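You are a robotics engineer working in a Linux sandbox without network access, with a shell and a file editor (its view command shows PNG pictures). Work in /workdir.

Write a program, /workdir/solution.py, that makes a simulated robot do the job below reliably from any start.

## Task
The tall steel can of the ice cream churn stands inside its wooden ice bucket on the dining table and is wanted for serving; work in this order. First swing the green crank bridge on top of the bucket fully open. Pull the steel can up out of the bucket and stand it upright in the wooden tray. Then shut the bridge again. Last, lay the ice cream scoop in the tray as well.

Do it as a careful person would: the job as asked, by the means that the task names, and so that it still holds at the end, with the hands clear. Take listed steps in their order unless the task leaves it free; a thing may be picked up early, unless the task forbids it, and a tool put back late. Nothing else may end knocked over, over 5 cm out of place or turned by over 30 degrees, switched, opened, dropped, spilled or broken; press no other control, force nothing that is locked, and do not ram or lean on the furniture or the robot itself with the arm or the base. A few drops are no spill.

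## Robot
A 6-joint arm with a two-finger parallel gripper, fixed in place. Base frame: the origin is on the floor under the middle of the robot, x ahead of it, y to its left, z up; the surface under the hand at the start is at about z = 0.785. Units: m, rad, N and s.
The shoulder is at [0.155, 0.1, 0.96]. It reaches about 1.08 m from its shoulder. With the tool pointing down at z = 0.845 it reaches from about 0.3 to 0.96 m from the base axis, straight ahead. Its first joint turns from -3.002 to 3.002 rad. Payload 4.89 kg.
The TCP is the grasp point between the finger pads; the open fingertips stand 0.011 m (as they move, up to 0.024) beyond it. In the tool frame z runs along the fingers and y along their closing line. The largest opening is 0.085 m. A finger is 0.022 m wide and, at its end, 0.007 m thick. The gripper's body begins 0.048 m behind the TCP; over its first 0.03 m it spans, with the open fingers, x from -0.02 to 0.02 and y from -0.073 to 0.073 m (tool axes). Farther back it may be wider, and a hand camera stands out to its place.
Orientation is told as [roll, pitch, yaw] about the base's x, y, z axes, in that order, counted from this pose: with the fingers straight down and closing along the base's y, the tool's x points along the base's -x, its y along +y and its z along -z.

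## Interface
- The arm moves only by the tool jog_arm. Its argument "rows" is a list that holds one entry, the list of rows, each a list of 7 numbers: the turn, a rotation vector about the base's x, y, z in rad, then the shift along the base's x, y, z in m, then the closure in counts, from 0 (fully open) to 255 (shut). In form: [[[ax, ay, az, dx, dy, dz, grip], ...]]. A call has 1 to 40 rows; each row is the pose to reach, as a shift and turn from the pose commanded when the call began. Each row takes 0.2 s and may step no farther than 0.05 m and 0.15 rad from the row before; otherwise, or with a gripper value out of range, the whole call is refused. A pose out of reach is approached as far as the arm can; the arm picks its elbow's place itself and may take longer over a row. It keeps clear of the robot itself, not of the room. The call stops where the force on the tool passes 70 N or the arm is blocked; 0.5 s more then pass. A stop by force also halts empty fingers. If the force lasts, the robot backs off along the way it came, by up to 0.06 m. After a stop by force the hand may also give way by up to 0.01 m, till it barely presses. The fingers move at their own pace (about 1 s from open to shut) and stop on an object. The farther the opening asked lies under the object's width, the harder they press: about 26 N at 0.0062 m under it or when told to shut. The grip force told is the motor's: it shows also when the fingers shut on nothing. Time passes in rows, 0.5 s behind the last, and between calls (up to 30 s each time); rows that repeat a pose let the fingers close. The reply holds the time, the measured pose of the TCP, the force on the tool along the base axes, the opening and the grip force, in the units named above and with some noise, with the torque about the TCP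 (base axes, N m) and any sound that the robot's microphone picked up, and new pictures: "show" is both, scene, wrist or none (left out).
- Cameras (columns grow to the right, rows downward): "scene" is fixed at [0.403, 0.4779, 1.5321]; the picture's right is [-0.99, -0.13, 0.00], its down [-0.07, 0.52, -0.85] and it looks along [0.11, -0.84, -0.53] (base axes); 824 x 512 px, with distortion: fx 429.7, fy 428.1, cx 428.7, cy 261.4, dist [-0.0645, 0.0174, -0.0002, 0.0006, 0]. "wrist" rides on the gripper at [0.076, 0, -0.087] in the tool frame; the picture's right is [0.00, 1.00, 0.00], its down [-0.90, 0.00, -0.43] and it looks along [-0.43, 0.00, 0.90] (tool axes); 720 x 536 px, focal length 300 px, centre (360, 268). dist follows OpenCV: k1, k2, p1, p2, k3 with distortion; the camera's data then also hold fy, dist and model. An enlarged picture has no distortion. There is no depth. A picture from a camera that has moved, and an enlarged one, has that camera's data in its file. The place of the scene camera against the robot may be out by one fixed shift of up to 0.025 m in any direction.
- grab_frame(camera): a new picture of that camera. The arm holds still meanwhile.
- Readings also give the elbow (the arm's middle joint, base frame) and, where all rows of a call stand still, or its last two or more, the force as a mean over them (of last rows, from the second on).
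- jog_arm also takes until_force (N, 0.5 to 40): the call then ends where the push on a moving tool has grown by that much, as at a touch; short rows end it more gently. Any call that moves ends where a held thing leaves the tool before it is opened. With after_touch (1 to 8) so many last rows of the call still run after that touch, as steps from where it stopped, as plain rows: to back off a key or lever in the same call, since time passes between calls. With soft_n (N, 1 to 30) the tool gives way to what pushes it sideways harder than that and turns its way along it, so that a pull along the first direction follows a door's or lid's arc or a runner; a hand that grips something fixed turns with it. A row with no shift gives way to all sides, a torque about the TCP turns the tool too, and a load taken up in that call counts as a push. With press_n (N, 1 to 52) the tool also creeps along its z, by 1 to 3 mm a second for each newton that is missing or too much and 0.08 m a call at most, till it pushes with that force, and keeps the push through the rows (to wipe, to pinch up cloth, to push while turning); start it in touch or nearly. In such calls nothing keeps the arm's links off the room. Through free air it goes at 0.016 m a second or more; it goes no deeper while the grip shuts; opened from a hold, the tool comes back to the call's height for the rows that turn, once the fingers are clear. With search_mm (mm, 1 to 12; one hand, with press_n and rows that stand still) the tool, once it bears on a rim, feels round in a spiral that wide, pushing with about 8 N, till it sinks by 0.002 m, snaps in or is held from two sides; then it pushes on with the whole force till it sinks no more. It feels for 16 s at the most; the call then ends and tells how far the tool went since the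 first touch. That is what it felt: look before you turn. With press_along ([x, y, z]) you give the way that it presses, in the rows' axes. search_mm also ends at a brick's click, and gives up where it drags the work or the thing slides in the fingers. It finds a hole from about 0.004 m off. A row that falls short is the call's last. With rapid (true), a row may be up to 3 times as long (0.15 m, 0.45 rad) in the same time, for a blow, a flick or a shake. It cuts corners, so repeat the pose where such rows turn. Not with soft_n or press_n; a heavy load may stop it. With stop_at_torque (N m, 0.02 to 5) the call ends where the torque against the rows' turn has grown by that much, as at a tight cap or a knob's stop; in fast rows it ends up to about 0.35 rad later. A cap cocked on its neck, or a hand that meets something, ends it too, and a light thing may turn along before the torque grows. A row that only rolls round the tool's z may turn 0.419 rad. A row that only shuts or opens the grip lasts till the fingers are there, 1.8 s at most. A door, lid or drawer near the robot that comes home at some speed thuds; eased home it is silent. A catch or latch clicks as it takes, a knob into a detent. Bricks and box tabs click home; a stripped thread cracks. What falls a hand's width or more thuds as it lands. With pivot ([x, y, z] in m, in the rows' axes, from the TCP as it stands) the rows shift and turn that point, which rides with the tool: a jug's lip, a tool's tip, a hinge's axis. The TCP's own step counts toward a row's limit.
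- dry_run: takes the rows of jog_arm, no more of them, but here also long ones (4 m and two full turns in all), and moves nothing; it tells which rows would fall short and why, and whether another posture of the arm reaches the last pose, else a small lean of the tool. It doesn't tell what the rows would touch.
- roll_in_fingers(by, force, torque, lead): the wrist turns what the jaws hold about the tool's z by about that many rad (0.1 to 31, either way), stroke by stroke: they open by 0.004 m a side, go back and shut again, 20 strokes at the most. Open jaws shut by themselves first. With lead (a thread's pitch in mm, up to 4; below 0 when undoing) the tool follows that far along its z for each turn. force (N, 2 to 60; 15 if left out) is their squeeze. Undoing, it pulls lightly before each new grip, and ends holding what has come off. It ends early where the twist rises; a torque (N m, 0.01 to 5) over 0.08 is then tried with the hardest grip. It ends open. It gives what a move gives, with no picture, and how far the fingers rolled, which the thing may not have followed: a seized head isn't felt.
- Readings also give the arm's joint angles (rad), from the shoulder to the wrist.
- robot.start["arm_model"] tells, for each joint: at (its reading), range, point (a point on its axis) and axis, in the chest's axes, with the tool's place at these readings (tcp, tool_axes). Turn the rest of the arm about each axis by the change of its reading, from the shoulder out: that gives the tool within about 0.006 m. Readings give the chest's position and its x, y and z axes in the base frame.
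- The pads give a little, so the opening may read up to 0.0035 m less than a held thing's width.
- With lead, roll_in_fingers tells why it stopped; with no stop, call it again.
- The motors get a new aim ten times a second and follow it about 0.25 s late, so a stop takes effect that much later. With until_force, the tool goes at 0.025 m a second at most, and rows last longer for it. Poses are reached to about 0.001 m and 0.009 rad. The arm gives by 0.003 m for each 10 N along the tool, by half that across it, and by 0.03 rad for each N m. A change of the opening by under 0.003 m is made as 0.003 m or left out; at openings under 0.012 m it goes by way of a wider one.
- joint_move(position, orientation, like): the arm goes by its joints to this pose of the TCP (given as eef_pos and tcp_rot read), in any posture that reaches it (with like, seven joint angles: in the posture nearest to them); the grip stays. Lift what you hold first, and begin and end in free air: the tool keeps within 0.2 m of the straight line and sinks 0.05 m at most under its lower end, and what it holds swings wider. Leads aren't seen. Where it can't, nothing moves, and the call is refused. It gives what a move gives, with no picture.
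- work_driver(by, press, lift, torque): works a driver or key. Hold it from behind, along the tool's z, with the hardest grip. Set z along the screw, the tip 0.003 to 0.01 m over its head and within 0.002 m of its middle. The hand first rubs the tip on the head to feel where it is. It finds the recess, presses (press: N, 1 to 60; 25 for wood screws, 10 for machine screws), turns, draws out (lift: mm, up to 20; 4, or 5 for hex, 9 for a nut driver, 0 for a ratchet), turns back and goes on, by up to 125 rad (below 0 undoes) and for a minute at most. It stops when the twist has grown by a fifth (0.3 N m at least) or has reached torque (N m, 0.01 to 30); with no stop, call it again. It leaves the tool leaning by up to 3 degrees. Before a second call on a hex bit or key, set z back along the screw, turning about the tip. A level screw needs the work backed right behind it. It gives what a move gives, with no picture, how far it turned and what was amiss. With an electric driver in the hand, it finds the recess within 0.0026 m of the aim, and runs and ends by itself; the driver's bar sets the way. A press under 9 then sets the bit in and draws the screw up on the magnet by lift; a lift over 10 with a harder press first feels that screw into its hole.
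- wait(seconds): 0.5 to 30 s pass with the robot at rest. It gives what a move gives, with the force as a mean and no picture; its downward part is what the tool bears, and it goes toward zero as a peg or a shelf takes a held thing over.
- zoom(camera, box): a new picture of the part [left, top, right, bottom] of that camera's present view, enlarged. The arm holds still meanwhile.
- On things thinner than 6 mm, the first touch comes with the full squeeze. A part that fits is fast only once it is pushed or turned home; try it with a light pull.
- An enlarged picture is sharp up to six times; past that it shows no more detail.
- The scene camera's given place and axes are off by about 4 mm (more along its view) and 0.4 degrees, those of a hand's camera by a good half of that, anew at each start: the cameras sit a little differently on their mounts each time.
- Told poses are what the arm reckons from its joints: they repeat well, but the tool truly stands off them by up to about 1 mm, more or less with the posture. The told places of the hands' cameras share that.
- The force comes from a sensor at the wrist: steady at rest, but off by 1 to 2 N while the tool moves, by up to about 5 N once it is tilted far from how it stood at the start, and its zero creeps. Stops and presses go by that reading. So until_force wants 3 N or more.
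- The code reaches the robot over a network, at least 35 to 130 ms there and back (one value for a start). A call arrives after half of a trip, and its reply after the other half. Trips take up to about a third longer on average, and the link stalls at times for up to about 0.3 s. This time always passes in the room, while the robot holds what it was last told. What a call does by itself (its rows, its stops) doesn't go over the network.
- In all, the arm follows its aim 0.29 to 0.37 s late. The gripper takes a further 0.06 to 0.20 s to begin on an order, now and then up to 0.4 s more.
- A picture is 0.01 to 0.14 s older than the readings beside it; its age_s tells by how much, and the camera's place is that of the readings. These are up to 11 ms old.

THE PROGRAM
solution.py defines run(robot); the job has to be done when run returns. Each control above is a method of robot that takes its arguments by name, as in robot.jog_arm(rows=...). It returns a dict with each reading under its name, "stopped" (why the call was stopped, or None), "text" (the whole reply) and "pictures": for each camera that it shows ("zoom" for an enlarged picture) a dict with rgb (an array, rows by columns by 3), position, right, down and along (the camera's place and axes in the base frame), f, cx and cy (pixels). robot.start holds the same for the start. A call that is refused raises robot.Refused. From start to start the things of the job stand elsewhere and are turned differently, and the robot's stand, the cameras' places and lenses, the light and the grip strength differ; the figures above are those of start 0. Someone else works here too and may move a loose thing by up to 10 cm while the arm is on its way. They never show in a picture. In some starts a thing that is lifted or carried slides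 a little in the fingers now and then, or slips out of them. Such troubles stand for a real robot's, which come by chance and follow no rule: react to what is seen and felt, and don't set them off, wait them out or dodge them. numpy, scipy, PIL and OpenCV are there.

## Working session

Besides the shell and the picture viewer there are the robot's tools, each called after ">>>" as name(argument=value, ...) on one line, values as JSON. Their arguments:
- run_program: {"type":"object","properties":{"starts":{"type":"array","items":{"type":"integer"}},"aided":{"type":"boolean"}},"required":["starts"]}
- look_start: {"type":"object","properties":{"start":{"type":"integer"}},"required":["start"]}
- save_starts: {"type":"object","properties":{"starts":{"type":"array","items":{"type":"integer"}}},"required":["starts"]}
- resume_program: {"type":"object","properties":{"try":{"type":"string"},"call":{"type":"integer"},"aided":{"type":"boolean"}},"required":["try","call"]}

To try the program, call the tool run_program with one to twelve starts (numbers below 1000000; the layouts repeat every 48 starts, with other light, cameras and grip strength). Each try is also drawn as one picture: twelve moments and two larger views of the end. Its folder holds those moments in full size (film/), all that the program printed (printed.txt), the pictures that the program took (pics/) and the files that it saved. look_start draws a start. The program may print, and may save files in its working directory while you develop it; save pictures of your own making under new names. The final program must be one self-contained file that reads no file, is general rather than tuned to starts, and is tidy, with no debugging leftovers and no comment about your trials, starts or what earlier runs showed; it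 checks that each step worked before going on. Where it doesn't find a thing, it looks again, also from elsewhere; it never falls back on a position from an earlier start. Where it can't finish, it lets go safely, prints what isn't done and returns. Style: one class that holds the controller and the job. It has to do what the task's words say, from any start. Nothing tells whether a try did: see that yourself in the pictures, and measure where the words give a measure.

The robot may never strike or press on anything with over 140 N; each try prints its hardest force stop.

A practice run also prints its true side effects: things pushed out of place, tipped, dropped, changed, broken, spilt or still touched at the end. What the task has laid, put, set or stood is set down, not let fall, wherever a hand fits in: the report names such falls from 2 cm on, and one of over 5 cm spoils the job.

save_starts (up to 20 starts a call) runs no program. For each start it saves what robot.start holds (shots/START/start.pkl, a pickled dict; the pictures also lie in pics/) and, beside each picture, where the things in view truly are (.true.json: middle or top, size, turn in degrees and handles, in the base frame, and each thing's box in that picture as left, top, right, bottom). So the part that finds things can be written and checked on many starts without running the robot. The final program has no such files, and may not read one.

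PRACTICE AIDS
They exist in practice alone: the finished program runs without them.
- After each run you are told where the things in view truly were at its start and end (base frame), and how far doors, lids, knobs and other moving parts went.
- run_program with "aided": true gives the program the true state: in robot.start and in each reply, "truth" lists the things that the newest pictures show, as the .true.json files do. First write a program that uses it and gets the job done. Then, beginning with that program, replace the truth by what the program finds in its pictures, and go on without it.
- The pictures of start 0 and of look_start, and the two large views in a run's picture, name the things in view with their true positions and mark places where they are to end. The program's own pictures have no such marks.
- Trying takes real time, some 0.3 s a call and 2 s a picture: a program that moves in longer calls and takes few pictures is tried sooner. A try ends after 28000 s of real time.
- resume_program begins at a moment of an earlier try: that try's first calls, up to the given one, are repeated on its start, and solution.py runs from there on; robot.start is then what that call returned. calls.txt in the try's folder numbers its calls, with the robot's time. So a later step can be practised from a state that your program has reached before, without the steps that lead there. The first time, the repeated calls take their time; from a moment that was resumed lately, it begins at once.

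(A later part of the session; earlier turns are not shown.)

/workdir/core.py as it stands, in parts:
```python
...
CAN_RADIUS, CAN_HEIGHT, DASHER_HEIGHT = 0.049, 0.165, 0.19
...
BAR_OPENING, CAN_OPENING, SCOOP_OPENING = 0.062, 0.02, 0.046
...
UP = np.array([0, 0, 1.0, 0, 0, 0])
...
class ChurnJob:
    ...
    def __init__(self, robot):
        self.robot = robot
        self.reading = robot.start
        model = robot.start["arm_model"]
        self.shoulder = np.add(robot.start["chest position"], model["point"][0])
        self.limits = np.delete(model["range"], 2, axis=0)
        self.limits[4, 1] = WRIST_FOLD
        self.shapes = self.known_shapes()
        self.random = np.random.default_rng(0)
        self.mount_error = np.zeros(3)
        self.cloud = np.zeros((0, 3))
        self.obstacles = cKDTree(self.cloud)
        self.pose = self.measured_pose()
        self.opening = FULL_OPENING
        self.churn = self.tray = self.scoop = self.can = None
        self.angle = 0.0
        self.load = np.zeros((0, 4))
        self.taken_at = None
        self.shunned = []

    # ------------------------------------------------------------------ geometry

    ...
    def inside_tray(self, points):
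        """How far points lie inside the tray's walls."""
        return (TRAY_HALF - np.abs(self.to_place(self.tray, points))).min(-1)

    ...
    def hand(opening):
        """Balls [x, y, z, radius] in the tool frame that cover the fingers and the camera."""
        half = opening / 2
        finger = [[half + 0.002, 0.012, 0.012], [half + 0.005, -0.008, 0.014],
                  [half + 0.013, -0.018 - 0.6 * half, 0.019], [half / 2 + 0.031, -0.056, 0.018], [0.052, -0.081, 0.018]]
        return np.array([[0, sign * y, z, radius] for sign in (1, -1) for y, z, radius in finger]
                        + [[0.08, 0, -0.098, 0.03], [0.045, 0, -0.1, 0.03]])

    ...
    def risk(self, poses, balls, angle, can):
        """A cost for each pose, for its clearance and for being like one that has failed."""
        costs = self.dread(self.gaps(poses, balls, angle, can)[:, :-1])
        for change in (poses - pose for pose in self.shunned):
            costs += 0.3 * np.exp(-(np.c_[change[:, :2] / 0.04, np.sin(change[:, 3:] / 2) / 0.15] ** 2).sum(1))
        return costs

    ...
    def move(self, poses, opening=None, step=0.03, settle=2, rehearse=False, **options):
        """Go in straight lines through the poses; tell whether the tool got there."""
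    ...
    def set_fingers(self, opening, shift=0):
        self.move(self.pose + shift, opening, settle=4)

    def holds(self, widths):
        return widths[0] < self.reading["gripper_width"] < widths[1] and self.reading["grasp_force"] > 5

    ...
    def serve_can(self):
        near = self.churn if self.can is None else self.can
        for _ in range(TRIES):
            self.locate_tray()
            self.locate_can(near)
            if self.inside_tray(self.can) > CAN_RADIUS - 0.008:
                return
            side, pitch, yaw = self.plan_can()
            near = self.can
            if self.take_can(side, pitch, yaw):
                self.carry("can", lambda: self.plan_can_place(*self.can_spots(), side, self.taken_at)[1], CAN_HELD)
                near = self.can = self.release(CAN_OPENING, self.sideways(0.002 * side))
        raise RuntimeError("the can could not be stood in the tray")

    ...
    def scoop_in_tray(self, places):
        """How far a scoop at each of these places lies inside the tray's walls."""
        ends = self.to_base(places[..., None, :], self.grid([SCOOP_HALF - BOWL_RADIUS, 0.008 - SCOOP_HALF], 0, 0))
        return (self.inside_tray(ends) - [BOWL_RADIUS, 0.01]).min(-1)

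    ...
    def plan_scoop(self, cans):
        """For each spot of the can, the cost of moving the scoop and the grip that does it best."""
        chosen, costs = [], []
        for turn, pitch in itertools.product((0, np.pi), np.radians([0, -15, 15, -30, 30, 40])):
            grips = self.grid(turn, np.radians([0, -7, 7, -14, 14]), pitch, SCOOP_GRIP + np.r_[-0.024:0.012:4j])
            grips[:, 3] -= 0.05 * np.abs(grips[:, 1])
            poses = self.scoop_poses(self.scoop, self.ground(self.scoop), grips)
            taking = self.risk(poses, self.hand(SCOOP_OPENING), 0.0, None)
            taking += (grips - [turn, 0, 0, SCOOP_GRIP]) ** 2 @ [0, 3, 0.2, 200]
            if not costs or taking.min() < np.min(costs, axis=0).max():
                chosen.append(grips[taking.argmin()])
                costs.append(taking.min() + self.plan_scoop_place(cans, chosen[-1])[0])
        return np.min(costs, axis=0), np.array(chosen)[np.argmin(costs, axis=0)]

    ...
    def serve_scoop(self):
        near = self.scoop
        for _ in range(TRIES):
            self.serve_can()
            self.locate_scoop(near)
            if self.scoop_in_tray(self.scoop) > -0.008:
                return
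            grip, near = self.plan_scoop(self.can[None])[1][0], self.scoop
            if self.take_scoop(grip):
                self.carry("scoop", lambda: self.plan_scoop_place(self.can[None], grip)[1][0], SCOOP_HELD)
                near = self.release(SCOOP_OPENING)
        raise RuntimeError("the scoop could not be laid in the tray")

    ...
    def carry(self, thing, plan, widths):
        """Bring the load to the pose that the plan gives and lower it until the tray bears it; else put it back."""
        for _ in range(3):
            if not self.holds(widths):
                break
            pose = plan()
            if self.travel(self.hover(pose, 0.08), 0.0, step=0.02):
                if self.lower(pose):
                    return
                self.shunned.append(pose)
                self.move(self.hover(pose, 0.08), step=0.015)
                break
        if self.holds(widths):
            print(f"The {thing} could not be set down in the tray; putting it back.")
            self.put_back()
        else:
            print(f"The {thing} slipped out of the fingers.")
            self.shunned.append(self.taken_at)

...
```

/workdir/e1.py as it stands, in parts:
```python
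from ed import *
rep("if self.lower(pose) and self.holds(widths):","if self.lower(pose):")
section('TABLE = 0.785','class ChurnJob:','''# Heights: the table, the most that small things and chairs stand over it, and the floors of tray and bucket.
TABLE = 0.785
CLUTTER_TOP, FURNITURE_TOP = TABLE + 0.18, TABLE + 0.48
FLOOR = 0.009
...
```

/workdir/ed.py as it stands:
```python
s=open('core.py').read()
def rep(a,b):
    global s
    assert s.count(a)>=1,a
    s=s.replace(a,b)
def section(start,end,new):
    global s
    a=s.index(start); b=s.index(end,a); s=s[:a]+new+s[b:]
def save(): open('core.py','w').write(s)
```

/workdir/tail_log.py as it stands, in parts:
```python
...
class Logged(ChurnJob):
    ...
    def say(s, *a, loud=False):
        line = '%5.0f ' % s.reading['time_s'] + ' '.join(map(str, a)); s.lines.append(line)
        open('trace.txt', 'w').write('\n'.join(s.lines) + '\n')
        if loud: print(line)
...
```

```bash
cd /workdir && python - <<'E'
from ed import *
rep('''        self.taken_at = None
        self.shunned = []
''','''        self.taken_at = None
        self.set_down = set()
        self.shunned = []
''')
rep('''            if self.inside_tray(self.can) > CAN_RADIUS - 0.008:''','''            if "can" in self.set_down and self.inside_tray(self.can) > CAN_RADIUS - 0.008:''')
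rep('''            if self.scoop_in_tray(self.scoop) > -0.008:''','''            if "scoop" in self.set_down and self.scoop_in_tray(self.scoop) > -0.008:''')
rep('''            taking = self.risk(poses, self.hand(SCOOP_OPENING), 0.0, None)''','''            taking = self.risk(poses, self.hand(SCOOP_OPENING), 0.0, self.can)''')
rep('''else put it back."""
        for _ in range(3):''','''else put it back."""
        self.set_down.discard(thing)
        for _ in range(3):''')
rep('''                if self.lower(pose):
                    return
''','''                if self.lower(pose) and self.holds(widths):
                    self.set_down.add(thing)
                    return
''')
save()
E
cat > tail_drop.py <<'E'


class Dropper(Logged):
    """test only: the first set-down of each thing ends in a short fall, to exercise the recovery"""
    dropped = ()
    def carry(s, thing, plan, widths):
        s.thing = thing
        return super().carry(thing, plan, widths)
    def lower(s, pose):
        if s.thing in s.dropped: return super().lower(pose)
        s.dropped += (s.thing,)
        s.move(pose + (0.012 if s.thing == 'can' else 0.075) * UP, step=0.015)
        s.set_fingers(0.02 if s.thing == 'can' else 0.046)
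        s.say('TEST: let the', s.thing, 'fall', loud=True)
        return False
    def plan_scoop(s, cans):
        r = super().plan_scoop(cans)
        if len(cans) == 1: s.say('plan scoop', r, loud=True)
        return r


def run(robot):
    j = Dropper(robot); j.run(); print('time', j.reading['time_s'])
E
cat core.py tail_log.py tail_drop.py > solution.py; python -c "import ast;ast.parse(open('solution.py').read())"; timeout 500 python fake.py 0 2>&1 | tail -5
```

```text
0 16s rows 628 can@[ 0.425 -0.182] pitch 15; scoop@[ 0.287 -0.198] 300 flip 0 rp [0. 0.] pickroll 0 along -0.028 | 
```

>>> run_program(starts=[107,108,130,131,143,96])

```text
start 107: the program ran to its end; ended at 451 s after 221 calls; force stops 0; side effects: none; picture: runs/029_start107/film.png
truly, at the start (base frame, m): churn bridge middle [0.482, -0.409, 0.998], turned to -0.0 degrees (shut 0.0, open 105.0); churn can middle [0.481, -0.41, 0.876], turned 135.0 degrees; wooden tray top [0.594, -0.806, 0.794], turned 135.0 degrees; ice cream scoop middle [0.752, -0.465, 0.798], turned -92.0 degrees; churn crank middle [0.52, -0.371, 1.076], turned to 0.0 degrees (shut 0.0, open 360.0)
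truly, at the end (base frame, m): churn bridge middle [0.482, -0.409, 0.998], turned to -0.0 degrees (shut 0.0, open 105.0); churn can middle [0.566, -0.697, 0.876], turned 104.0 degrees; wooden tray top [0.594, -0.806, 0.794], turned 135.0 degrees; ice cream scoop middle [0.581, -0.846, 0.807], turned 151.0 degrees; churn dasher middle [0.566, -0.697, 0.867], turned to 0.4 degrees (shut 0.0, open 360.0); wooden tray middle [0.594, -0.806, 0.805], turned 135.0 degrees; churn crank middle [0.52, -0.371, 1.076], turned to 0.0 degrees (shut 0.0, open 360.0); ice cream churn middle [0.477, -0.414, 0.885], turned 135.0 degrees
truly, parts that move: churn bridge turns from 0 (shut) to 105 (open) degrees: -0 at the start, -0 to 105 on the way, -0 at the end; churn crank turns from 0 (shut) to 360 (open) degrees: 0 at the start, 0 to 0 on the way, 0 at the end; churn dasher turns from 0 (shut) to 360 (open) degrees: 0 at the start, 0 to 0.4 on the way, 0.4 at the end
  142 TEST: let the can fall
The can slipped out of the fingers.
  296 plan scoop (array([0.764]), array([[ 0.   ,  0.244,  0.698, -0.028]]))
  334 TEST: let the scoop fall
The scoop slipped out of the fingers.
  374 plan scoop (array([1.003]), array([[ 0.   ,  0.122,  0.698, -0.022]]))
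The job is done.
time 450.7

start 108: the program ran to its end; ended at 500 s after 234 calls; force stops 0; side effects: ice cream scoop was dropped, not set down; ice cream scoop was let fall 7 cm into its place; picture: runs/029_start108/film.png
truly, at the start (base frame, m): churn bridge middle [0.349, 0.43, 0.998], turned to -0.0 degrees (shut 0.0, open 105.0); churn can middle [0.35, 0.43, 0.876], turned -90.0 degrees; wooden tray top [0.55, 0.79, 0.794], turned -90.0 degrees; ice cream scoop middle [0.219, 0.899, 0.798], turned -178.0 degrees; churn crank middle [0.294, 0.43, 1.076], turned to 0.0 degrees (shut 0.0, open 360.0)
truly, at the end (base frame, m): churn bridge middle [0.349, 0.431, 0.998], turned to -0.0 degrees (shut 0.0, open 105.0); churn can middle [0.529, 0.855, 0.876], turned -89.0 degrees; wooden tray top [0.55, 0.79, 0.794], turned -90.0 degrees; ice cream scoop middle [0.532, 0.719, 0.807], turned -29.0 degrees; churn dasher middle [0.529, 0.855, 0.867], turned to -0.2 degrees (shut 0.0, open 360.0); wooden tray middle [0.55, 0.79, 0.805], turned -90.0 degrees; churn crank middle [0.294, 0.431, 1.076], turned to -0.0 degrees (shut 0.0, open 360.0); ice cream churn middle [0.355, 0.431, 0.885], turned -90.0 degrees; orange middle [0.927, 0.771, 0.93], turned -90.0 degrees
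truly, parts that move: churn bridge turns from 0 (shut) to 105 (open) degrees: -0 at the start, -0 to 105 on the way, -0 at the end; churn crank turns from 0 (shut) to 360 (open) degrees: 0 at the start, 0 to 0 on the way, -0 at the end; churn dasher turns from 0 (shut) to 360 (open) degrees: 0 at the start, -0.6 to 0 on the way, -0.2 at the end
  170 TEST: let the can fall
The can slipped out of the fingers.
  366 plan scoop (array([0.21]), array([[ 3.142,  0.   , -0.262, -0.016]]))
  406 TEST: let the scoop fall
The scoop slipped out of the fingers.
  436 plan scoop (array([0.443]), array([[ 0.   ,  0.122,  0.262, -0.022]]))
The job is done.
time 500.3

start 130: the program ran to its end; ended at 529 s after 266 calls; force stops 0; side effects: ice cream scoop was dropped, not set down; ice cream scoop was let fall 7 cm into its place; picture: runs/029_start130/film.png
truly, at the start (base frame, m): churn bridge middle [0.551, 0.34, 0.998], turned to -0.0 degrees (shut 0.0, open 105.0); churn can middle [0.552, 0.339, 0.876], turned -135.0 degrees; wooden tray top [0.948, 0.453, 0.794], turned -135.0 degrees; ice cream scoop middle [0.657, 0.578, 0.798], turned 124.0 degrees
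truly, at the end (base frame, m): churn bridge middle [0.548, 0.327, 0.998], turned to -0.0 degrees (shut 0.0, open 105.0); churn can middle [0.908, 0.492, 0.876], turned -61.0 degrees; wooden tray top [0.948, 0.453, 0.794], turned -135.0 degrees; ice cream scoop middle [0.941, 0.392, 0.807], turned 29.0 degrees; churn dasher middle [0.908, 0.492, 0.867], turned to 0.6 degrees (shut 0.0, open 360.0); churn crank middle [0.508, 0.365, 1.076], turned to -0.1 degrees (shut 0.0, open 360.0); wooden tray middle [0.948, 0.453, 0.805], turned -135.0 degrees; ice cream churn middle [0.553, 0.323, 0.885], turned -134.0 degrees; orange middle [1.2, 0.172, 0.93], turned -135.0 degrees; orange middle [1.186, 0.107, 0.911], turned 84.0 degrees; orange middle [1.2, 0.042, 0.928], turned -133.0 degrees; orange middle [1.227, 0.145, 0.868], turned -80.0 degrees
truly, parts that move: churn bridge turns from 0 (shut) to 105 (open) degrees: -0 at the start, -0 to 105 on the way, -0 at the end; churn crank turns from 0 (shut) to 360 (open) degrees: 0 at the start, -0.1 to 0 on the way, -0.1 at the end; churn dasher turns from 0 (shut) to 360 (open) degrees: 0 at the start, 0 to 1.2 on the way, 0.6 at the end
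  128 stop ['feel', 'take_can', 'serve_can'] err [ 0.    -0.001  0.022] [1.1, 0.1, 0.0] 0.0196 stopped in row 13: the force on the tool changed by as much as was asked; the commanded pose now lies on the row's line, as far along as the tool got
  128 holds False ['take_can'] 0.0196 0.2 [1.1, 0.1, 0.0]
  188 TEST: let the can fall
The can slipped out of the fingers.
  228 stop ['take_can', 'serve_can', 'run'] err [-0.002 -0.    -0.048] [-0.8, -0.6, -2.3] 0.0076 ['row 14 (row 14: joint 3 at its end (1 is at the shoulder); short by 0.006 m and 0.0 rad)']
  342 plan scoop (array([0.37]), array([[ 3.142, -0.122,  0.262, -0.034]]))
  365 stop ['take_scoop', 'serve_scoop', 'run'] err [ 0.001  0.    -0.023] [-0.5, -0.2, -0.4] 0.0 stopped in row 6: the held thing left the tool; the commanded pose is now the measured one
The scoop slipped out of the fingers.
  394 plan scoop (array([0.331]), array([[ 0.   ,  0.122, -0.262, -0.034]]))
  432 TEST: let the scoop fall
The scoop slipped out of the fingers.
  466 plan scoop (array([0.309]), array([[ 3.142, -0.122,  0.262, -0.034]]))
The job is done.
time 529.0

start 131: the program ran to its end; ended at 494 s after 240 calls; force stops 0; side effects: none; picture: runs/029_start131/film.png
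truly, at the start (base frame, m): churn bridge middle [0.349, 0.43, 0.998], turned to -0.0 degrees (shut 0.0, open 105.0); churn can middle [0.35, 0.43, 0.876], turned -90.0 degrees; wooden tray top [0.55, 0.79, 0.794], turned -90.0 degrees; ice cream scoop middle [0.2, 0.966, 0.798], turned -164.0 degrees; churn crank middle [0.294, 0.43, 1.076], turned to 0.0 degrees (shut 0.0, open 360.0)
truly, at the end (base frame, m): churn bridge middle [0.349, 0.428, 0.998], turned to -0.0 degrees (shut 0.0, open 105.0); churn can middle [0.491, 0.886, 0.876], turned -77.0 degrees; wooden tray top [0.55, 0.79, 0.794], turned -90.0 degrees; ice cream scoop middle [0.549, 0.717, 0.807], turned -151.0 degrees; wooden tray middle [0.55, 0.79, 0.805], turned -90.0 degrees; churn dasher middle [0.491, 0.886, 0.867], turned to 0.3 degrees (shut 0.0, open 360.0); churn crank middle [0.295, 0.428, 1.076], turned to -0.0 degrees (shut 0.0, open 360.0); ice cream churn middle [0.356, 0.428, 0.885], turned -90.0 degrees; orange middle [0.927, 0.77, 0.93], turned -90.0 degrees; orange middle [0.963, 0.714, 0.911], turned 129.0 degrees
truly, parts that move: churn bridge turns from 0 (shut) to 105 (open) degrees: -0 at the start, -0 to 105 on the way, -0 at the end; churn crank turns from 0 (shut) to 360 (open) degrees: 0 at the start, 0 to 0 on the way, -0 at the end; churn dasher turns from 0 (shut) to 360 (open) degrees: 0 at the start, 0 to 0.3 on the way, 0.3 at the end
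  187 TEST: let the can fall
The can slipped out of the fingers.
  368 plan scoop (array([0.454]), array([[ 0.   , -0.244,  0.262, -0.028]]))
  400 TEST: let the scoop fall
The scoop slipped out of the fingers.
  429 plan scoop (array([0.272]), array([[ 3.142,  0.   , -0.262, -0.016]]))
The job is done.
time 494.4

start 143: the program ran to its end; ended at 562 s after 277 calls; force stops 0; side effects: ice cream scoop was dropped, not set down; ice cream scoop was let fall 5 cm into its place; picture: runs/029_start143/film.png
truly, at the start (base frame, m): churn bridge middle [0.43, -0.349, 0.998], turned to -0.0 degrees (shut 0.0, open 105.0); churn can middle [0.43, -0.35, 0.876], turned 180.0 degrees; wooden tray top [0.79, -0.55, 0.794], turned 180.0 degrees; ice cream scoop middle [0.899, -0.261, 0.798], turned 0.0 degrees
truly, at the end (base frame, m): churn bridge middle [0.432, -0.349, 0.998], turned to -0.0 degrees (shut 0.0, open 105.0); churn can middle [0.858, -0.532, 0.876], turned 76.0 degrees; wooden tray top [0.79, -0.55, 0.794], turned 180.0 degrees; ice cream scoop middle [0.721, -0.537, 0.807], turned -120.0 degrees; churn dasher middle [0.858, -0.532, 0.867], turned to -0.0 degrees (shut 0.0, open 360.0); churn crank middle [0.433, -0.294, 1.076], turned to -0.0 degrees (shut 0.0, open 360.0); wooden tray middle [0.79, -0.55, 0.805], turned 180.0 degrees; ice cream churn middle [0.432, -0.355, 0.885], turned 179.0 degrees; orange middle [0.77, -0.927, 0.93], turned 180.0 degrees
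truly, parts that move: churn bridge turns from 0 (shut) to 105 (open) degrees: -0 at the start, -0 to 105 on the way, -0 at the end; churn crank turns from 0 (shut) to 360 (open) degrees: 0 at the start, 0 to 0 on the way, -0 at the end; churn dasher turns from 0 (shut) to 360 (open) degrees: 0 at the start, -0.6 to 0.3 on the way, -0 at the end
  153 TEST: let the can fall
The can slipped out of the fingers.
  158 stop ['release', 'release', 'serve_can'] err [ 0.031 -0.017 -0.057] [-0.6, 0.6, -1.2] 0.0198 ['row 4 (row 4: joint 3 at its end (1 is at the shoulder); short by 0.007 m and 0.0 rad)']
  202 stop ['take_can', 'serve_can', 'run'] err [-0.    -0.    -0.157] [-2.2, 0.9, -1.8] 0.0 stopped in row 7: the held thing left the tool; the commanded pose is now the measured one
The can slipped out of the fingers.
  376 plan scoop (array([0.156]), array([[ 0.   , -0.122,  0.   , -0.022]]))
  391 stop ['feel', 'take_scoop', 'serve_scoop'] err [-0.    -0.002  0.012] [0.2, 0.6, 1.1] 0.0464 stopped in row 13: the force on the tool changed by as much as was asked; the commanded pose now lies on the row's line, as far along as the tool got
  391 holds False ['take_scoop'] 0.0464 0.3 [0.2, 0.6, 1.1]
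  422 plan scoop (array([0.232]), array([[ 3.142,  0.122, -0.262, -0.022]]))
  469 TEST: let the scoop fall
The scoop slipped out of the fingers.
  499 plan scoop (array([0.375]), array([[ 0.   ,  0.122,  0.262, -0.022]]))
The job is done.
time 562.2

start 96: the program ran to its end; ended at 463 s after 221 calls; force stops 0; side effects: ice cream scoop was dropped, not set down; ice cream scoop was let fall 6 cm into its place; picture: runs/029_start96/film.png
truly, at the start (base frame, m): churn bridge middle [0.43, -0.299, 0.998], turned to -0.0 degrees (shut 0.0, open 105.0); churn can middle [0.43, -0.3, 0.876], turned 180.0 degrees; wooden tray top [0.79, -0.5, 0.794], turned 180.0 degrees; ice cream scoop middle [0.654, -0.017, 0.798], turned 136.0 degrees; churn crank middle [0.43, -0.244, 1.076], turned to 0.0 degrees (shut 0.0, open 360.0)
truly, at the end (base frame, m): churn bridge middle [0.429, -0.299, 0.998], turned to -0.0 degrees (shut 0.0, open 105.0); churn can middle [0.855, -0.48, 0.876], turned -170.0 degrees; wooden tray top [0.79, -0.5, 0.794], turned 180.0 degrees; ice cream scoop middle [0.717, -0.502, 0.807], turned -74.0 degrees; churn dasher middle [0.855, -0.48, 0.867], turned to -0.2 degrees (shut 0.0, open 360.0); churn crank middle [0.429, -0.245, 1.076], turned to 0.0 degrees (shut 0.0, open 360.0); wooden tray middle [0.79, -0.5, 0.805], turned 180.0 degrees; ice cream churn middle [0.429, -0.306, 0.885], turned -180.0 degrees
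truly, parts that move: churn bridge turns from 0 (shut) to 105 (open) degrees: -0 at the start, -0 to 105 on the way, -0 at the end; churn crank turns from 0 (shut) to 360 (open) degrees: 0 at the start, 0 to 0 on the way, 0 at the end; churn dasher turns from 0 (shut) to 360 (open) degrees: 0 at the start, -0.2 to 0.4 on the way, -0.2 at the end
  148 TEST: let the can fall
The can slipped out of the fingers.
  328 plan scoop (array([0.081]), array([[ 0.   ,  0.   ,  0.   , -0.028]]))
  365 TEST: let the scoop fall
The scoop slipped out of the fingers.
  396 plan scoop (array([0.226]), array([[ 3.142,  0.122,  0.   , -0.022]]))
The job is done.
time 463.1
```

```bash
cd /workdir && grep -v 'self.quality = ' core.py > solution.py && diff core.py solution.py; python - <<'E'
import ast,re
src=open('solution.py').read(); t=ast.parse(src)
print([type(n).__name__+':'+getattr(n,'name','') for n in t.body if isinstance(n,(ast.ClassDef,ast.FunctionDef))])
names=[n.id for n in ast.walk(t) if isinstance(n,ast.Name) and isinstance(n.ctx,ast.Load)]
consts=[x.id for n in t.body if isinstance(n,ast.Assign) for x in ast.walk(n.targets[0]) if isinstance(x,ast.Name)]
print('unused constants',[c for c in consts if c not in names])
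attrs=[n.attr for n in ast.walk(t) if isinstance(n,ast.Attribute) and isinstance(n.ctx,ast.Load)]
cls=[n for n in t.body if isinstance(n,ast.ClassDef)][0]
print('unused methods',[f.name for f in cls.body if isinstance(f,ast.FunctionDef) and f.name not in attrs])
print('write-only attrs',{n.attr for n in ast.walk(t) if isinstance(n,ast.Attribute) and isinstance(n.ctx,ast.Store)}-set(attrs))
print('longest line',max(map(len,src.splitlines())),'lines',len(src.splitlines()))
print([l.strip() for l in src.splitlines() if re.search(r'truth|open\(|pickle|print\(|quality',l)])
E
md5sum solution.py
```

```text
453d452
<         self.quality = (len(seen) / len(shape["edges"]), seen.mean() if len(seen) else 0, best[0])
['ClassDef:ChurnJob', 'FunctionDef:run']
unused constants []
unused methods ['__init__']
write-only attrs set()
longest line 120 lines 924
['print(f"The {thing} could not be set down in the tray; putting it back.")', 'print(f"The {thing} slipped out of the fingers.")', 'print("The job is done.")', 'print(f"Stopped because {trouble}. Not done: {\', \'.join(name for name, _ in steps)}.")']
99abd996de0471777fe7f601441a74ee  solution.py
```

>>> run_program(starts=[144,146,155,156,158,167,178,179,180,184,185,191])

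```text
start 144: the program ran to its end; ended at 343 s after 160 calls; force stops 0; side effects: none; picture: runs/030_start144/film.png
truly, at the start (base frame, m): churn bridge middle [0.43, -0.299, 0.998], turned to -0.0 degrees (shut 0.0, open 105.0); churn can middle [0.43, -0.3, 0.876], turned 180.0 degrees; wooden tray top [0.79, -0.5, 0.794], turned 180.0 degrees; ice cream scoop middle [0.654, -0.017, 0.798], turned 136.0 degrees; churn crank middle [0.43, -0.244, 1.076], turned to 0.0 degrees (shut 0.0, open 360.0)
truly, at the end (base frame, m): churn bridge middle [0.428, -0.298, 0.998], turned to -0.0 degrees (shut 0.0, open 105.0); churn can middle [0.855, -0.483, 0.876], turned -17.0 degrees; wooden tray top [0.79, -0.5, 0.794], turned 180.0 degrees; ice cream scoop middle [0.717, -0.504, 0.807], turned -61.0 degrees; churn dasher middle [0.855, -0.483, 0.867], turned to 0.0 degrees (shut 0.0, open 360.0); wooden tray middle [0.79, -0.5, 0.805], turned 180.0 degrees; churn crank middle [0.427, -0.243, 1.076], turned to -0.0 degrees (shut 0.0, open 360.0); ice cream churn middle [0.428, -0.305, 0.885], turned -179.0 degrees; orange middle [0.77, -0.877, 0.93], turned 180.0 degrees
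truly, parts that move: churn bridge turns from 0 (shut) to 105 (open) degrees: -0 at the start, -0 to 105 on the way, -0 at the end; churn crank turns from 0 (shut) to 360 (open) degrees: 0 at the start, 0 to 0 on the way, -0 at the end; churn dasher turns from 0 (shut) to 360 (open) degrees: 0 at the start, 0 to 0 on the way, 0 at the end
The job is done.

start 146: the program ran to its end; ended at 394 s after 188 calls; force stops 0; side effects: none; picture: runs/030_start146/film.png
truly, at the start (base frame, m): churn bridge middle [0.48, -0.299, 0.998], turned to -0.0 degrees (shut 0.0, open 105.0); churn can middle [0.48, -0.3, 0.876], turned 180.0 degrees; wooden tray top [0.84, -0.5, 0.794], turned 180.0 degrees; ice cream scoop middle [0.719, 0.019, 0.798], turned -155.0 degrees; churn crank middle [0.48, -0.244, 1.076], turned to 0.0 degrees (shut 0.0, open 360.0)
truly, at the end (base frame, m): churn bridge middle [0.48, -0.298, 0.998], turned to -0.0 degrees (shut 0.0, open 105.0); churn can middle [0.873, -0.447, 0.876], turned -17.0 degrees; wooden tray top [0.84, -0.5, 0.794], turned 180.0 degrees; ice cream scoop middle [0.793, -0.538, 0.807], turned -30.0 degrees; churn dasher middle [0.873, -0.447, 0.867], turned to -0.0 degrees (shut 0.0, open 360.0); wooden tray middle [0.84, -0.5, 0.805], turned 180.0 degrees; churn crank middle [0.479, -0.244, 1.076], turned to 0.0 degrees (shut 0.0, open 360.0); ice cream churn middle [0.48, -0.305, 0.885], turned -180.0 degrees; orange middle [0.82, -0.877, 0.93], turned 180.0 degrees; orange middle [0.764, -0.913, 0.911], turned 39.0 degrees
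truly, parts that move: churn bridge turns from 0 (shut) to 105 (open) degrees: -0 at the start, -0 to 105 on the way, -0 at the end; churn crank turns from 0 (shut) to 360 (open) degrees: 0 at the start, 0 to 0 on the way, 0 at the end; churn dasher turns from 0 (shut) to 360 (open) degrees: 0 at the start, 0 to 0 on the way, -0 at the end
The job is done.

start 155: the program ran to its end; ended at 380 s after 181 calls; force stops 0; side effects: none; picture: runs/030_start155/film.png
truly, at the start (base frame, m): churn bridge middle [0.482, -0.409, 0.998], turned to -0.0 degrees (shut 0.0, open 105.0); churn can middle [0.481, -0.41, 0.876], turned 135.0 degrees; wooden tray top [0.594, -0.806, 0.794], turned 135.0 degrees; ice cream scoop middle [0.752, -0.465, 0.798], turned -92.0 degrees; churn crank middle [0.52, -0.371, 1.076], turned to 0.0 degrees (shut 0.0, open 360.0)
truly, at the end (base frame, m): churn bridge middle [0.48, -0.411, 0.998], turned to -0.0 degrees (shut 0.0, open 105.0); churn can middle [0.565, -0.701, 0.876], turned -136.0 degrees; wooden tray top [0.594, -0.806, 0.794], turned 135.0 degrees; ice cream scoop middle [0.586, -0.853, 0.807], turned 165.0 degrees; churn dasher middle [0.565, -0.701, 0.867], turned to -0.0 degrees (shut 0.0, open 360.0); wooden tray middle [0.594, -0.806, 0.805], turned 135.0 degrees; churn crank middle [0.518, -0.372, 1.076], turned to -0.0 degrees (shut 0.0, open 360.0); ice cream churn middle [0.475, -0.415, 0.885], turned 135.0 degrees
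truly, parts that move: churn bridge turns from 0 (shut) to 105 (open) degrees: -0 at the start, -0 to 105 on the way, -0 at the end; churn crank turns from 0 (shut) to 360 (open) degrees: 0 at the start, 0 to 0 on the way, -0 at the end; churn dasher turns from 0 (shut) to 360 (open) degrees: 0 at the start, 0 to 0 on the way, -0 at the end
The job is done.

start 156: the program ran to its end; ended at 276 s after 123 calls; force stops 0; side effects: churn can tipped; picture: runs/030_start156/film.png
truly, at the start (base frame, m): churn bridge middle [0.349, 0.43, 0.998], turned to -0.0 degrees (shut 0.0, open 105.0); churn can middle [0.35, 0.43, 0.876], turned -90.0 degrees; wooden tray top [0.55, 0.79, 0.794], turned -90.0 degrees; ice cream scoop middle [0.219, 0.899, 0.798], turned -178.0 degrees; churn crank middle [0.294, 0.43, 1.076], turned to 0.0 degrees (shut 0.0, open 360.0)
truly, at the end (base frame, m): churn bridge middle [0.532, 0.432, 1.128], turned to 105.0 degrees (shut 0.0, open 105.0); churn can middle [0.138, 0.658, 0.835], turned 93.0 degrees; wooden tray top [0.55, 0.79, 0.794], turned -90.0 degrees; ice cream scoop middle [0.219, 0.899, 0.798], turned -178.0 degrees; churn crank middle [0.622, 0.433, 1.161], turned to 0.0 degrees (shut 0.0, open 360.0)
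truly, parts that move: churn bridge turns from 0 (shut) to 105 (open) degrees: -0 at the start, -0 to 105 on the way, 105 at the end; churn crank turns from 0 (shut) to 360 (open) degrees: 0 at the start, 0 to 0 on the way, 0 at the end; churn dasher turns from 0 (shut) to 360 (open) degrees: 0 at the start, 0 to 0.3 on the way, 0.1 at the end
The can slipped out of the fingers.
The can slipped out of the fingers.
Stopped because the can was not found standing upright. Not done: stand the can in the tray, shut the bridge, lay the scoop in the tray.

start 158: the program ran to its end; ended at 344 s after 162 calls; force stops 0; side effects: none; picture: runs/030_start158/film.png
truly, at the start (base frame, m): churn bridge middle [0.43, -0.349, 0.998], turned to -0.0 degrees (shut 0.0, open 105.0); churn can middle [0.43, -0.35, 0.876], turned 180.0 degrees; wooden tray top [0.79, -0.55, 0.794], turned 180.0 degrees; ice cream scoop middle [0.672, -0.145, 0.798], turned -165.0 degrees; churn crank middle [0.43, -0.294, 1.076], turned to 0.0 degrees (shut 0.0, open 360.0)
truly, at the end (base frame, m): churn bridge middle [0.43, -0.348, 0.998], turned to -0.0 degrees (shut 0.0, open 105.0); churn can middle [0.863, -0.491, 0.876], turned 76.0 degrees; wooden tray top [0.79, -0.55, 0.794], turned 180.0 degrees; ice cream scoop middle [0.716, -0.551, 0.807], turned -60.0 degrees; churn dasher middle [0.863, -0.491, 0.867], turned to -0.2 degrees (shut 0.0, open 360.0); wooden tray middle [0.79, -0.55, 0.805], turned 180.0 degrees; churn crank middle [0.43, -0.294, 1.076], turned to -0.0 degrees (shut 0.0, open 360.0); ice cream churn middle [0.43, -0.355, 0.885], turned -180.0 degrees; orange middle [0.77, -0.927, 0.93], turned 180.0 degrees
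truly, parts that move: churn bridge turns from 0 (shut) to 105 (open) degrees: -0 at the start, -0 to 105 on the way, -0 at the end; churn crank turns from 0 (shut) to 360 (open) degrees: 0 at the start, 0 to 0 on the way, -0 at the end; churn dasher turns from 0 (shut) to 360 (open) degrees: -0 at the start, -0.3 to -0 on the way, -0.2 at the end
The job is done.

start 167: the program ran to its end; ended at 390 s after 175 calls; force stops 0; side effects: none; picture: runs/030_start167/film.png
truly, at the start (base frame, m): churn bridge middle [0.349, 0.43, 0.998], turned to -0.0 degrees (shut 0.0, open 105.0); churn can middle [0.35, 0.43, 0.876], turned -90.0 degrees; wooden tray top [0.55, 0.79, 0.794], turned -90.0 degrees; ice cream scoop middle [0.179, 0.858, 0.798], turned -103.0 degrees; churn crank middle [0.294, 0.43, 1.076], turned to 0.0 degrees (shut 0.0, open 360.0)
truly, at the end (base frame, m): churn bridge middle [0.35, 0.433, 0.998], turned to -0.0 degrees (shut 0.0, open 105.0); churn can middle [0.483, 0.841, 0.876], turned 105.0 degrees; wooden tray top [0.55, 0.79, 0.794], turned -90.0 degrees; ice cream scoop middle [0.553, 0.722, 0.807], turned 29.0 degrees; churn dasher middle [0.483, 0.841, 0.867], turned to -1.3 degrees (shut 0.0, open 360.0); churn crank middle [0.296, 0.433, 1.076], turned to -0.0 degrees (shut 0.0, open 360.0); wooden tray middle [0.55, 0.79, 0.805], turned -90.0 degrees; ice cream churn middle [0.357, 0.433, 0.885], turned -90.0 degrees
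truly, parts that move: churn bridge turns from 0 (shut) to 105 (open) degrees: -0 at the start, -0 to 105 on the way, -0 at the end; churn crank turns from 0 (shut) to 360 (open) degrees: 0 at the start, 0 to 0 on the way, -0 at the end; churn dasher turns from 0 (shut) to 360 (open) degrees: 0 at the start, -1.4 to 0 on the way, -1.3 at the end
The job is done.

start 178: the program ran to its end; ended at 339 s after 163 calls; force stops 0; side effects: none; picture: runs/030_start178/film.png
truly, at the start (base frame, m): churn bridge middle [0.551, 0.34, 0.998], turned to -0.0 degrees (shut 0.0, open 105.0); churn can middle [0.551, 0.34, 0.876], turned -135.0 degrees; wooden tray top [0.947, 0.453, 0.794], turned -135.0 degrees; ice cream scoop middle [0.657, 0.578, 0.798], turned 124.0 degrees
truly, at the end (base frame, m): churn bridge middle [0.548, 0.337, 0.998], turned to -0.0 degrees (shut 0.0, open 105.0); churn can middle [0.884, 0.463, 0.876], turned -152.0 degrees; wooden tray top [0.947, 0.453, 0.794], turned -135.0 degrees; ice cream scoop middle [0.962, 0.378, 0.807], turned 30.0 degrees; churn dasher middle [0.884, 0.463, 0.867], turned to 0.0 degrees (shut 0.0, open 360.0); churn crank middle [0.509, 0.375, 1.076], turned to 0.0 degrees (shut 0.0, open 360.0); wooden tray middle [0.947, 0.453, 0.805], turned -135.0 degrees; ice cream churn middle [0.553, 0.332, 0.885], turned -134.0 degrees; orange middle [1.2, 0.173, 0.93], turned -135.0 degrees; orange middle [1.186, 0.107, 0.911], turned 84.0 degrees
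truly, parts that move: churn bridge turns from 0 (shut) to 105 (open) degrees: -0 at the start, -0 to 105 on the way, -0 at the end; churn crank turns from 0 (shut) to 360 (open) degrees: 0 at the start, 0 to 0 on the way, 0 at the end; churn dasher turns from 0 (shut) to 360 (open) degrees: 0 at the start, 0 to 0 on the way, 0 at the end
The job is done.

start 179: the program ran to its end; ended at 428 s after 201 calls; force stops 0; side effects: none; picture: runs/030_start179/film.png
truly, at the start (base frame, m): churn bridge middle [0.349, 0.43, 0.998], turned to -0.0 degrees (shut 0.0, open 105.0); churn can middle [0.35, 0.43, 0.876], turned -90.0 degrees; wooden tray top [0.55, 0.79, 0.794], turned -90.0 degrees; ice cream scoop middle [0.2, 0.966, 0.798], turned -164.0 degrees; churn crank middle [0.294, 0.43, 1.076], turned to 0.0 degrees (shut 0.0, open 360.0)
truly, at the end (base frame, m): churn bridge middle [0.351, 0.426, 0.998], turned to -0.0 degrees (shut 0.0, open 105.0); churn can middle [0.498, 0.888, 0.876], turned 122.0 degrees; wooden tray top [0.55, 0.79, 0.794], turned -90.0 degrees; ice cream scoop middle [0.542, 0.71, 0.807], turned -45.0 degrees; churn crank middle [0.296, 0.425, 1.076], turned to -0.0 degrees (shut 0.0, open 360.0); wooden tray middle [0.55, 0.79, 0.805], turned -90.0 degrees; ice cream churn middle [0.358, 0.426, 0.885], turned -89.0 degrees; orange middle [0.927, 0.771, 0.93], turned -90.0 degrees
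truly, parts that move: churn bridge turns from 0 (shut) to 105 (open) degrees: -0 at the start, -0 to 105 on the way, -0 at the end; churn crank turns from 0 (shut) to 360 (open) degrees: 0 at the start, 0 to 0 on the way, -0 at the end; churn dasher turns from 0 (shut) to 360 (open) degrees: 0 at the start, -0.4 to 0 on the way, -0.4 at the end
The job is done.

start 180: the program ran to its end; ended at 356 s after 166 calls; force stops 0; side effects: none; picture: runs/030_start180/film.png
truly, at the start (base frame, m): churn bridge middle [0.43, -0.299, 0.998], turned to -0.0 degrees (shut 0.0, open 105.0); churn can middle [0.43, -0.3, 0.876], turned 180.0 degrees; wooden tray top [0.79, -0.5, 0.794], turned 180.0 degrees; ice cream scoop middle [0.588, -0.017, 0.798], turned 89.0 degrees
truly, at the end (base frame, m): churn bridge middle [0.43, -0.299, 0.998], turned to -0.0 degrees (shut 0.0, open 105.0); churn can middle [0.872, -0.473, 0.876], turned 88.0 degrees; wooden tray top [0.79, -0.5, 0.794], turned 180.0 degrees; ice cream scoop middle [0.718, -0.502, 0.807], turned -120.0 degrees; churn dasher middle [0.872, -0.473, 0.867], turned to -0.2 degrees (shut 0.0, open 360.0); churn crank middle [0.43, -0.244, 1.076], turned to -0.0 degrees (shut 0.0, open 360.0); wooden tray middle [0.79, -0.5, 0.805], turned 180.0 degrees; ice cream churn middle [0.43, -0.306, 0.885], turned -180.0 degrees
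truly, parts that move: churn bridge turns from 0 (shut) to 105 (open) degrees: -0 at the start, -0 to 105 on the way, -0 at the end; churn crank turns from 0 (shut) to 360 (open) degrees: 0 at the start, 0 to 0 on the way, -0 at the end; churn dasher turns from 0 (shut) to 360 (open) degrees: 0 at the start, -0.6 to 0 on the way, -0.2 at the end
The job is done.

start 184: the program ran to its end; ended at 349 s after 165 calls; force stops 0; side effects: none; picture: runs/030_start184/film.png
truly, at the start (base frame, m): churn bridge middle [0.551, 0.34, 0.998], turned to -0.0 degrees (shut 0.0, open 105.0); churn can middle [0.551, 0.34, 0.876], turned -135.0 degrees; wooden tray top [0.947, 0.453, 0.794], turned -135.0 degrees; ice cream scoop middle [0.681, 0.585, 0.798], turned -76.0 degrees
truly, at the end (base frame, m): churn bridge middle [0.552, 0.339, 0.998], turned to -0.0 degrees (shut 0.0, open 105.0); churn can middle [0.839, 0.399, 0.876], turned -91.0 degrees; wooden tray top [0.947, 0.453, 0.794], turned -135.0 degrees; ice cream scoop middle [0.957, 0.375, 0.807], turned -136.0 degrees; churn dasher middle [0.839, 0.399, 0.867], turned to -2.2 degrees (shut 0.0, open 360.0); churn crank middle [0.513, 0.377, 1.076], turned to 0.0 degrees (shut 0.0, open 360.0); wooden tray middle [0.947, 0.453, 0.805], turned -135.0 degrees; ice cream churn middle [0.557, 0.334, 0.885], turned -135.0 degrees; orange middle [1.2, 0.173, 0.93], turned -135.0 degrees; orange middle [1.186, 0.107, 0.911], turned 84.0 degrees
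truly, parts that move: churn bridge turns from 0 (shut) to 105 (open) degrees: -0 at the start, -0 to 105 on the way, -0 at the end; churn crank turns from 0 (shut) to 360 (open) degrees: 0 at the start, 0 to 0 on the way, 0 at the end; churn dasher turns from 0 (shut) to 360 (open) degrees: 0 at the start, -2.2 to 0.4 on the way, -2.2 at the end
The job is done.

start 185: the program ran to its end; ended at 331 s after 161 calls; force stops 0; side effects: none; picture: runs/030_start185/film.png
truly, at the start (base frame, m): churn bridge middle [0.551, 0.34, 0.998], turned to -0.0 degrees (shut 0.0, open 105.0); churn can middle [0.551, 0.34, 0.876], turned -135.0 degrees; wooden tray top [0.947, 0.453, 0.794], turned -135.0 degrees; ice cream scoop middle [0.651, 0.591, 0.798], turned 49.0 degrees; churn crank middle [0.512, 0.379, 1.076], turned to 0.0 degrees (shut 0.0, open 360.0)
truly, at the end (base frame, m): churn bridge middle [0.555, 0.335, 0.998], turned to -0.0 degrees (shut 0.0, open 105.0); churn can middle [0.915, 0.487, 0.876], turned -145.0 degrees; wooden tray top [0.947, 0.453, 0.794], turned -135.0 degrees; ice cream scoop middle [0.881, 0.388, 0.807], turned 134.0 degrees; churn crank middle [0.516, 0.373, 1.076], turned to -0.0 degrees (shut 0.0, open 360.0); churn dasher middle [0.915, 0.487, 0.867], turned to 0.7 degrees (shut 0.0, open 360.0); ice cream churn middle [0.56, 0.33, 0.885], turned -134.0 degrees; wooden tray middle [0.947, 0.453, 0.805], turned -135.0 degrees
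truly, parts that move: churn bridge turns from 0 (shut) to 105 (open) degrees: -0 at the start, -0 to 105 on the way, -0 at the end; churn crank turns from 0 (shut) to 360 (open) degrees: 0 at the start, 0 to 0 on the way, -0 at the end; churn dasher turns from 0 (shut) to 360 (open) degrees: 0 at the start, 0 to 0.7 on the way, 0.7 at the end
The job is done.

start 191: the program ran to its end; ended at 427 s after 201 calls; force stops 0; side effects: none; picture: runs/030_start191/film.png
truly, at the start (base frame, m): churn bridge middle [0.43, -0.349, 0.998], turned to -0.0 degrees (shut 0.0, open 105.0); churn can middle [0.43, -0.35, 0.876], turned -180.0 degrees; wooden tray top [0.79, -0.55, 0.794], turned 180.0 degrees; ice cream scoop middle [0.899, -0.261, 0.798], turned 0.0 degrees; churn crank middle [0.43, -0.294, 1.076], turned to 0.0 degrees (shut 0.0, open 360.0)
truly, at the end (base frame, m): churn bridge middle [0.428, -0.349, 0.998], turned to -0.0 degrees (shut 0.0, open 105.0); churn can middle [0.87, -0.489, 0.876], turned -149.0 degrees; wooden tray top [0.79, -0.55, 0.794], turned -180.0 degrees; ice cream scoop middle [0.721, -0.547, 0.807], turned -74.0 degrees; churn dasher middle [0.87, -0.489, 0.867], turned to 0.7 degrees (shut 0.0, open 360.0); churn crank middle [0.427, -0.294, 1.076], turned to 0.0 degrees (shut 0.0, open 360.0); wooden tray middle [0.79, -0.55, 0.805], turned -180.0 degrees; ice cream churn middle [0.428, -0.356, 0.885], turned -180.0 degrees
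truly, parts that move: churn bridge turns from 0 (shut) to 105 (open) degrees: -0 at the start, -0 to 104.5 on the way, -0 at the end; churn crank turns from 0 (shut) to 360 (open) degrees: 0 at the start, 0 to 0 on the way, 0 at the end; churn dasher turns from 0 (shut) to 360 (open) degrees: 0 at the start, 0 to 0.7 on the way, 0.7 at the end
The scoop slipped out of the fingers.
The job is done.
```

View /workdir/runs/030_start156/film.png

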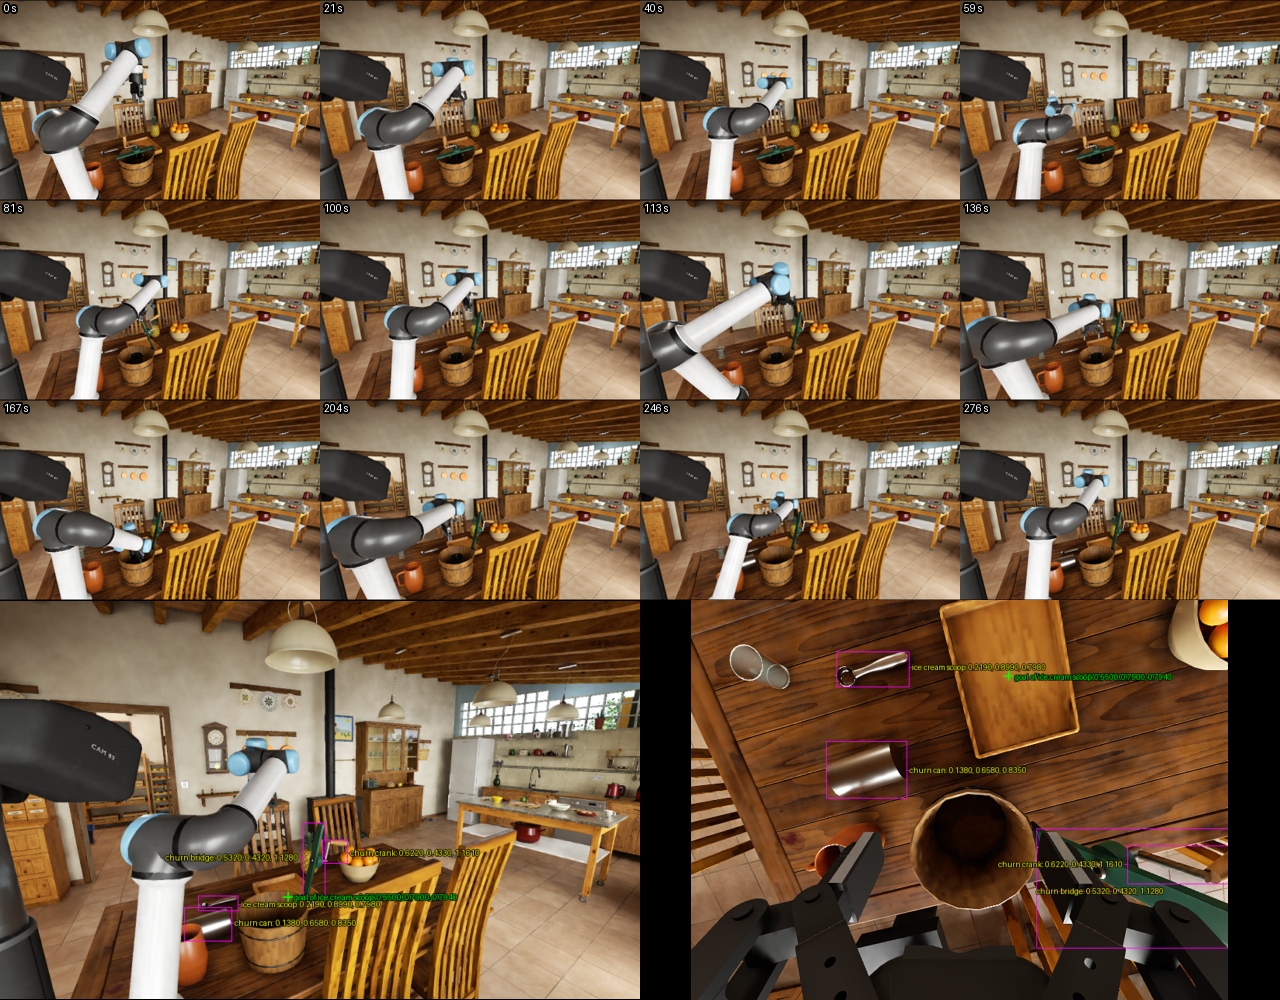

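```bash
cd /workdir && cp solution.py final_v1.py && ls runs/030_start156 runs/030_start156/pics | tr '\n' ' ' | cut -c1-1500; echo; tail -70 runs/030_start156/calls.txt | cut -c1-200
```

```text
runs/030_start156: calls.txt film film.png pics printed.txt solution.py  runs/030_start156/pics: 000_scene.json 000_scene.png 000_wrist.json 000_wrist.png 004_wrist.json 004_wrist.png 006_wrist.json 006_wrist.png 010_wrist.json 010_wrist.png 012_wrist.json 012_wrist.png 016_wrist.json 016_wrist.png 018_wrist.json 018_wrist.png 022_wrist.json 022_wrist.png 024_wrist.json 024_wrist.png 028_wrist.json 028_wrist.png 031_wrist.json 031_wrist.png 038_wrist.json 038_wrist.png 040_wrist.json 040_wrist.png 045_wrist.json 045_wrist.png 070_wrist.json 070_wrist.png 072_wrist.json 072_wrist.png 076_wrist.json 076_wrist.png 079_wrist.json 079_wrist.png 083_wrist.json 083_wrist.png 085_wrist.json 085_wrist.png 094_wrist.json 094_wrist.png 097_wrist.json 097_wrist.png 106_wrist.json 106_wrist.png 108_wrist.json 108_wrist.png 112_wrist.json 112_wrist.png 114_wrist.json 114_wrist.png 118_wrist.json 118_wrist.png 122_wrist.json 122_wrist.png 135_wrist.json 135_wrist.png 137_wrist.json 137_wrist.png 140_wrist.json 140_wrist.png 142_wrist.json 142_wrist.png 146_wrist.json 146_wrist.png 148_wrist.json 148_wrist.png 151_wrist.json 151_wrist.png 154_wrist.json 154_wrist.png 

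54 117.5 s jog_arm
55 118.6 s jog_arm
56 119.9 s dry_run
57 125.6 s jog_arm
58 126.6 s jog_arm
59 128.3 s jog_arm
60 129.3 s jog_arm
61 130.8 s dry_run
62 135.7 s jog_arm
63 136.8 s jog_arm
64 138.5 s jog_arm
65 139.5 s jog_arm
66 146.0 s dry_run
67 151.9 s jog_arm
68 152.0 s dry_run
69 157.8 s jog_arm
70 158.0 s dry_run
71 159.4 s jog_arm
72 160.6 s jog_arm
73 162.1 s jog_arm
74 165.9 s jog_arm
75 167.0 s jog_arm
76 168.9 s jog_arm
77 173.2 s jog_arm
78 175.1 s jog_arm
79 178.1 s jog_arm
80 178.9 s dry_run
81 183.8 s jog_arm
82 184.8 s jog_arm
83 186.7 s jog_arm
84 187.7 s jog_arm
85 189.2 s dry_run
86 193.4 s jog_arm
87 194.5 s jog_arm
88 196.3 s jog_arm
89 197.4 s jog_arm
90 203.7 s dry_run
91 208.0 s jog_arm
92 209.1 s jog_arm
93 210.6 s jog_arm
94 214.7 s jog_arm
95 215.7 s jog_arm
96 217.7 s jog_arm
97 222.5 s jog_arm
98 225.7 s dry_run
99 231.6 s jog_arm
100 231.7 s dry_run
101 236.4 s jog_arm
102 238.3 s jog_arm
103 241.3 s jog_arm
104 242.1 s dry_run
105 246.3 s jog_arm
106 247.3 s jog_arm
107 249.0 s jog_arm
108 250.1 s jog_arm
109 251.5 s dry_run
110 255.1 s jog_arm
111 256.2 s jog_arm
112 257.9 s jog_arm
113 258.9 s jog_arm
114 260.3 s dry_run
115 263.4 s jog_arm
116 264.4 s jog_arm
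117 266.1 s jog_arm
118 267.1 s jog_arm
119 268.9 s dry_run
120 271.9 s jog_arm
121 273.0 s jog_arm
122 274.6 s jog_arm
123 275.7 s jog_arm
```

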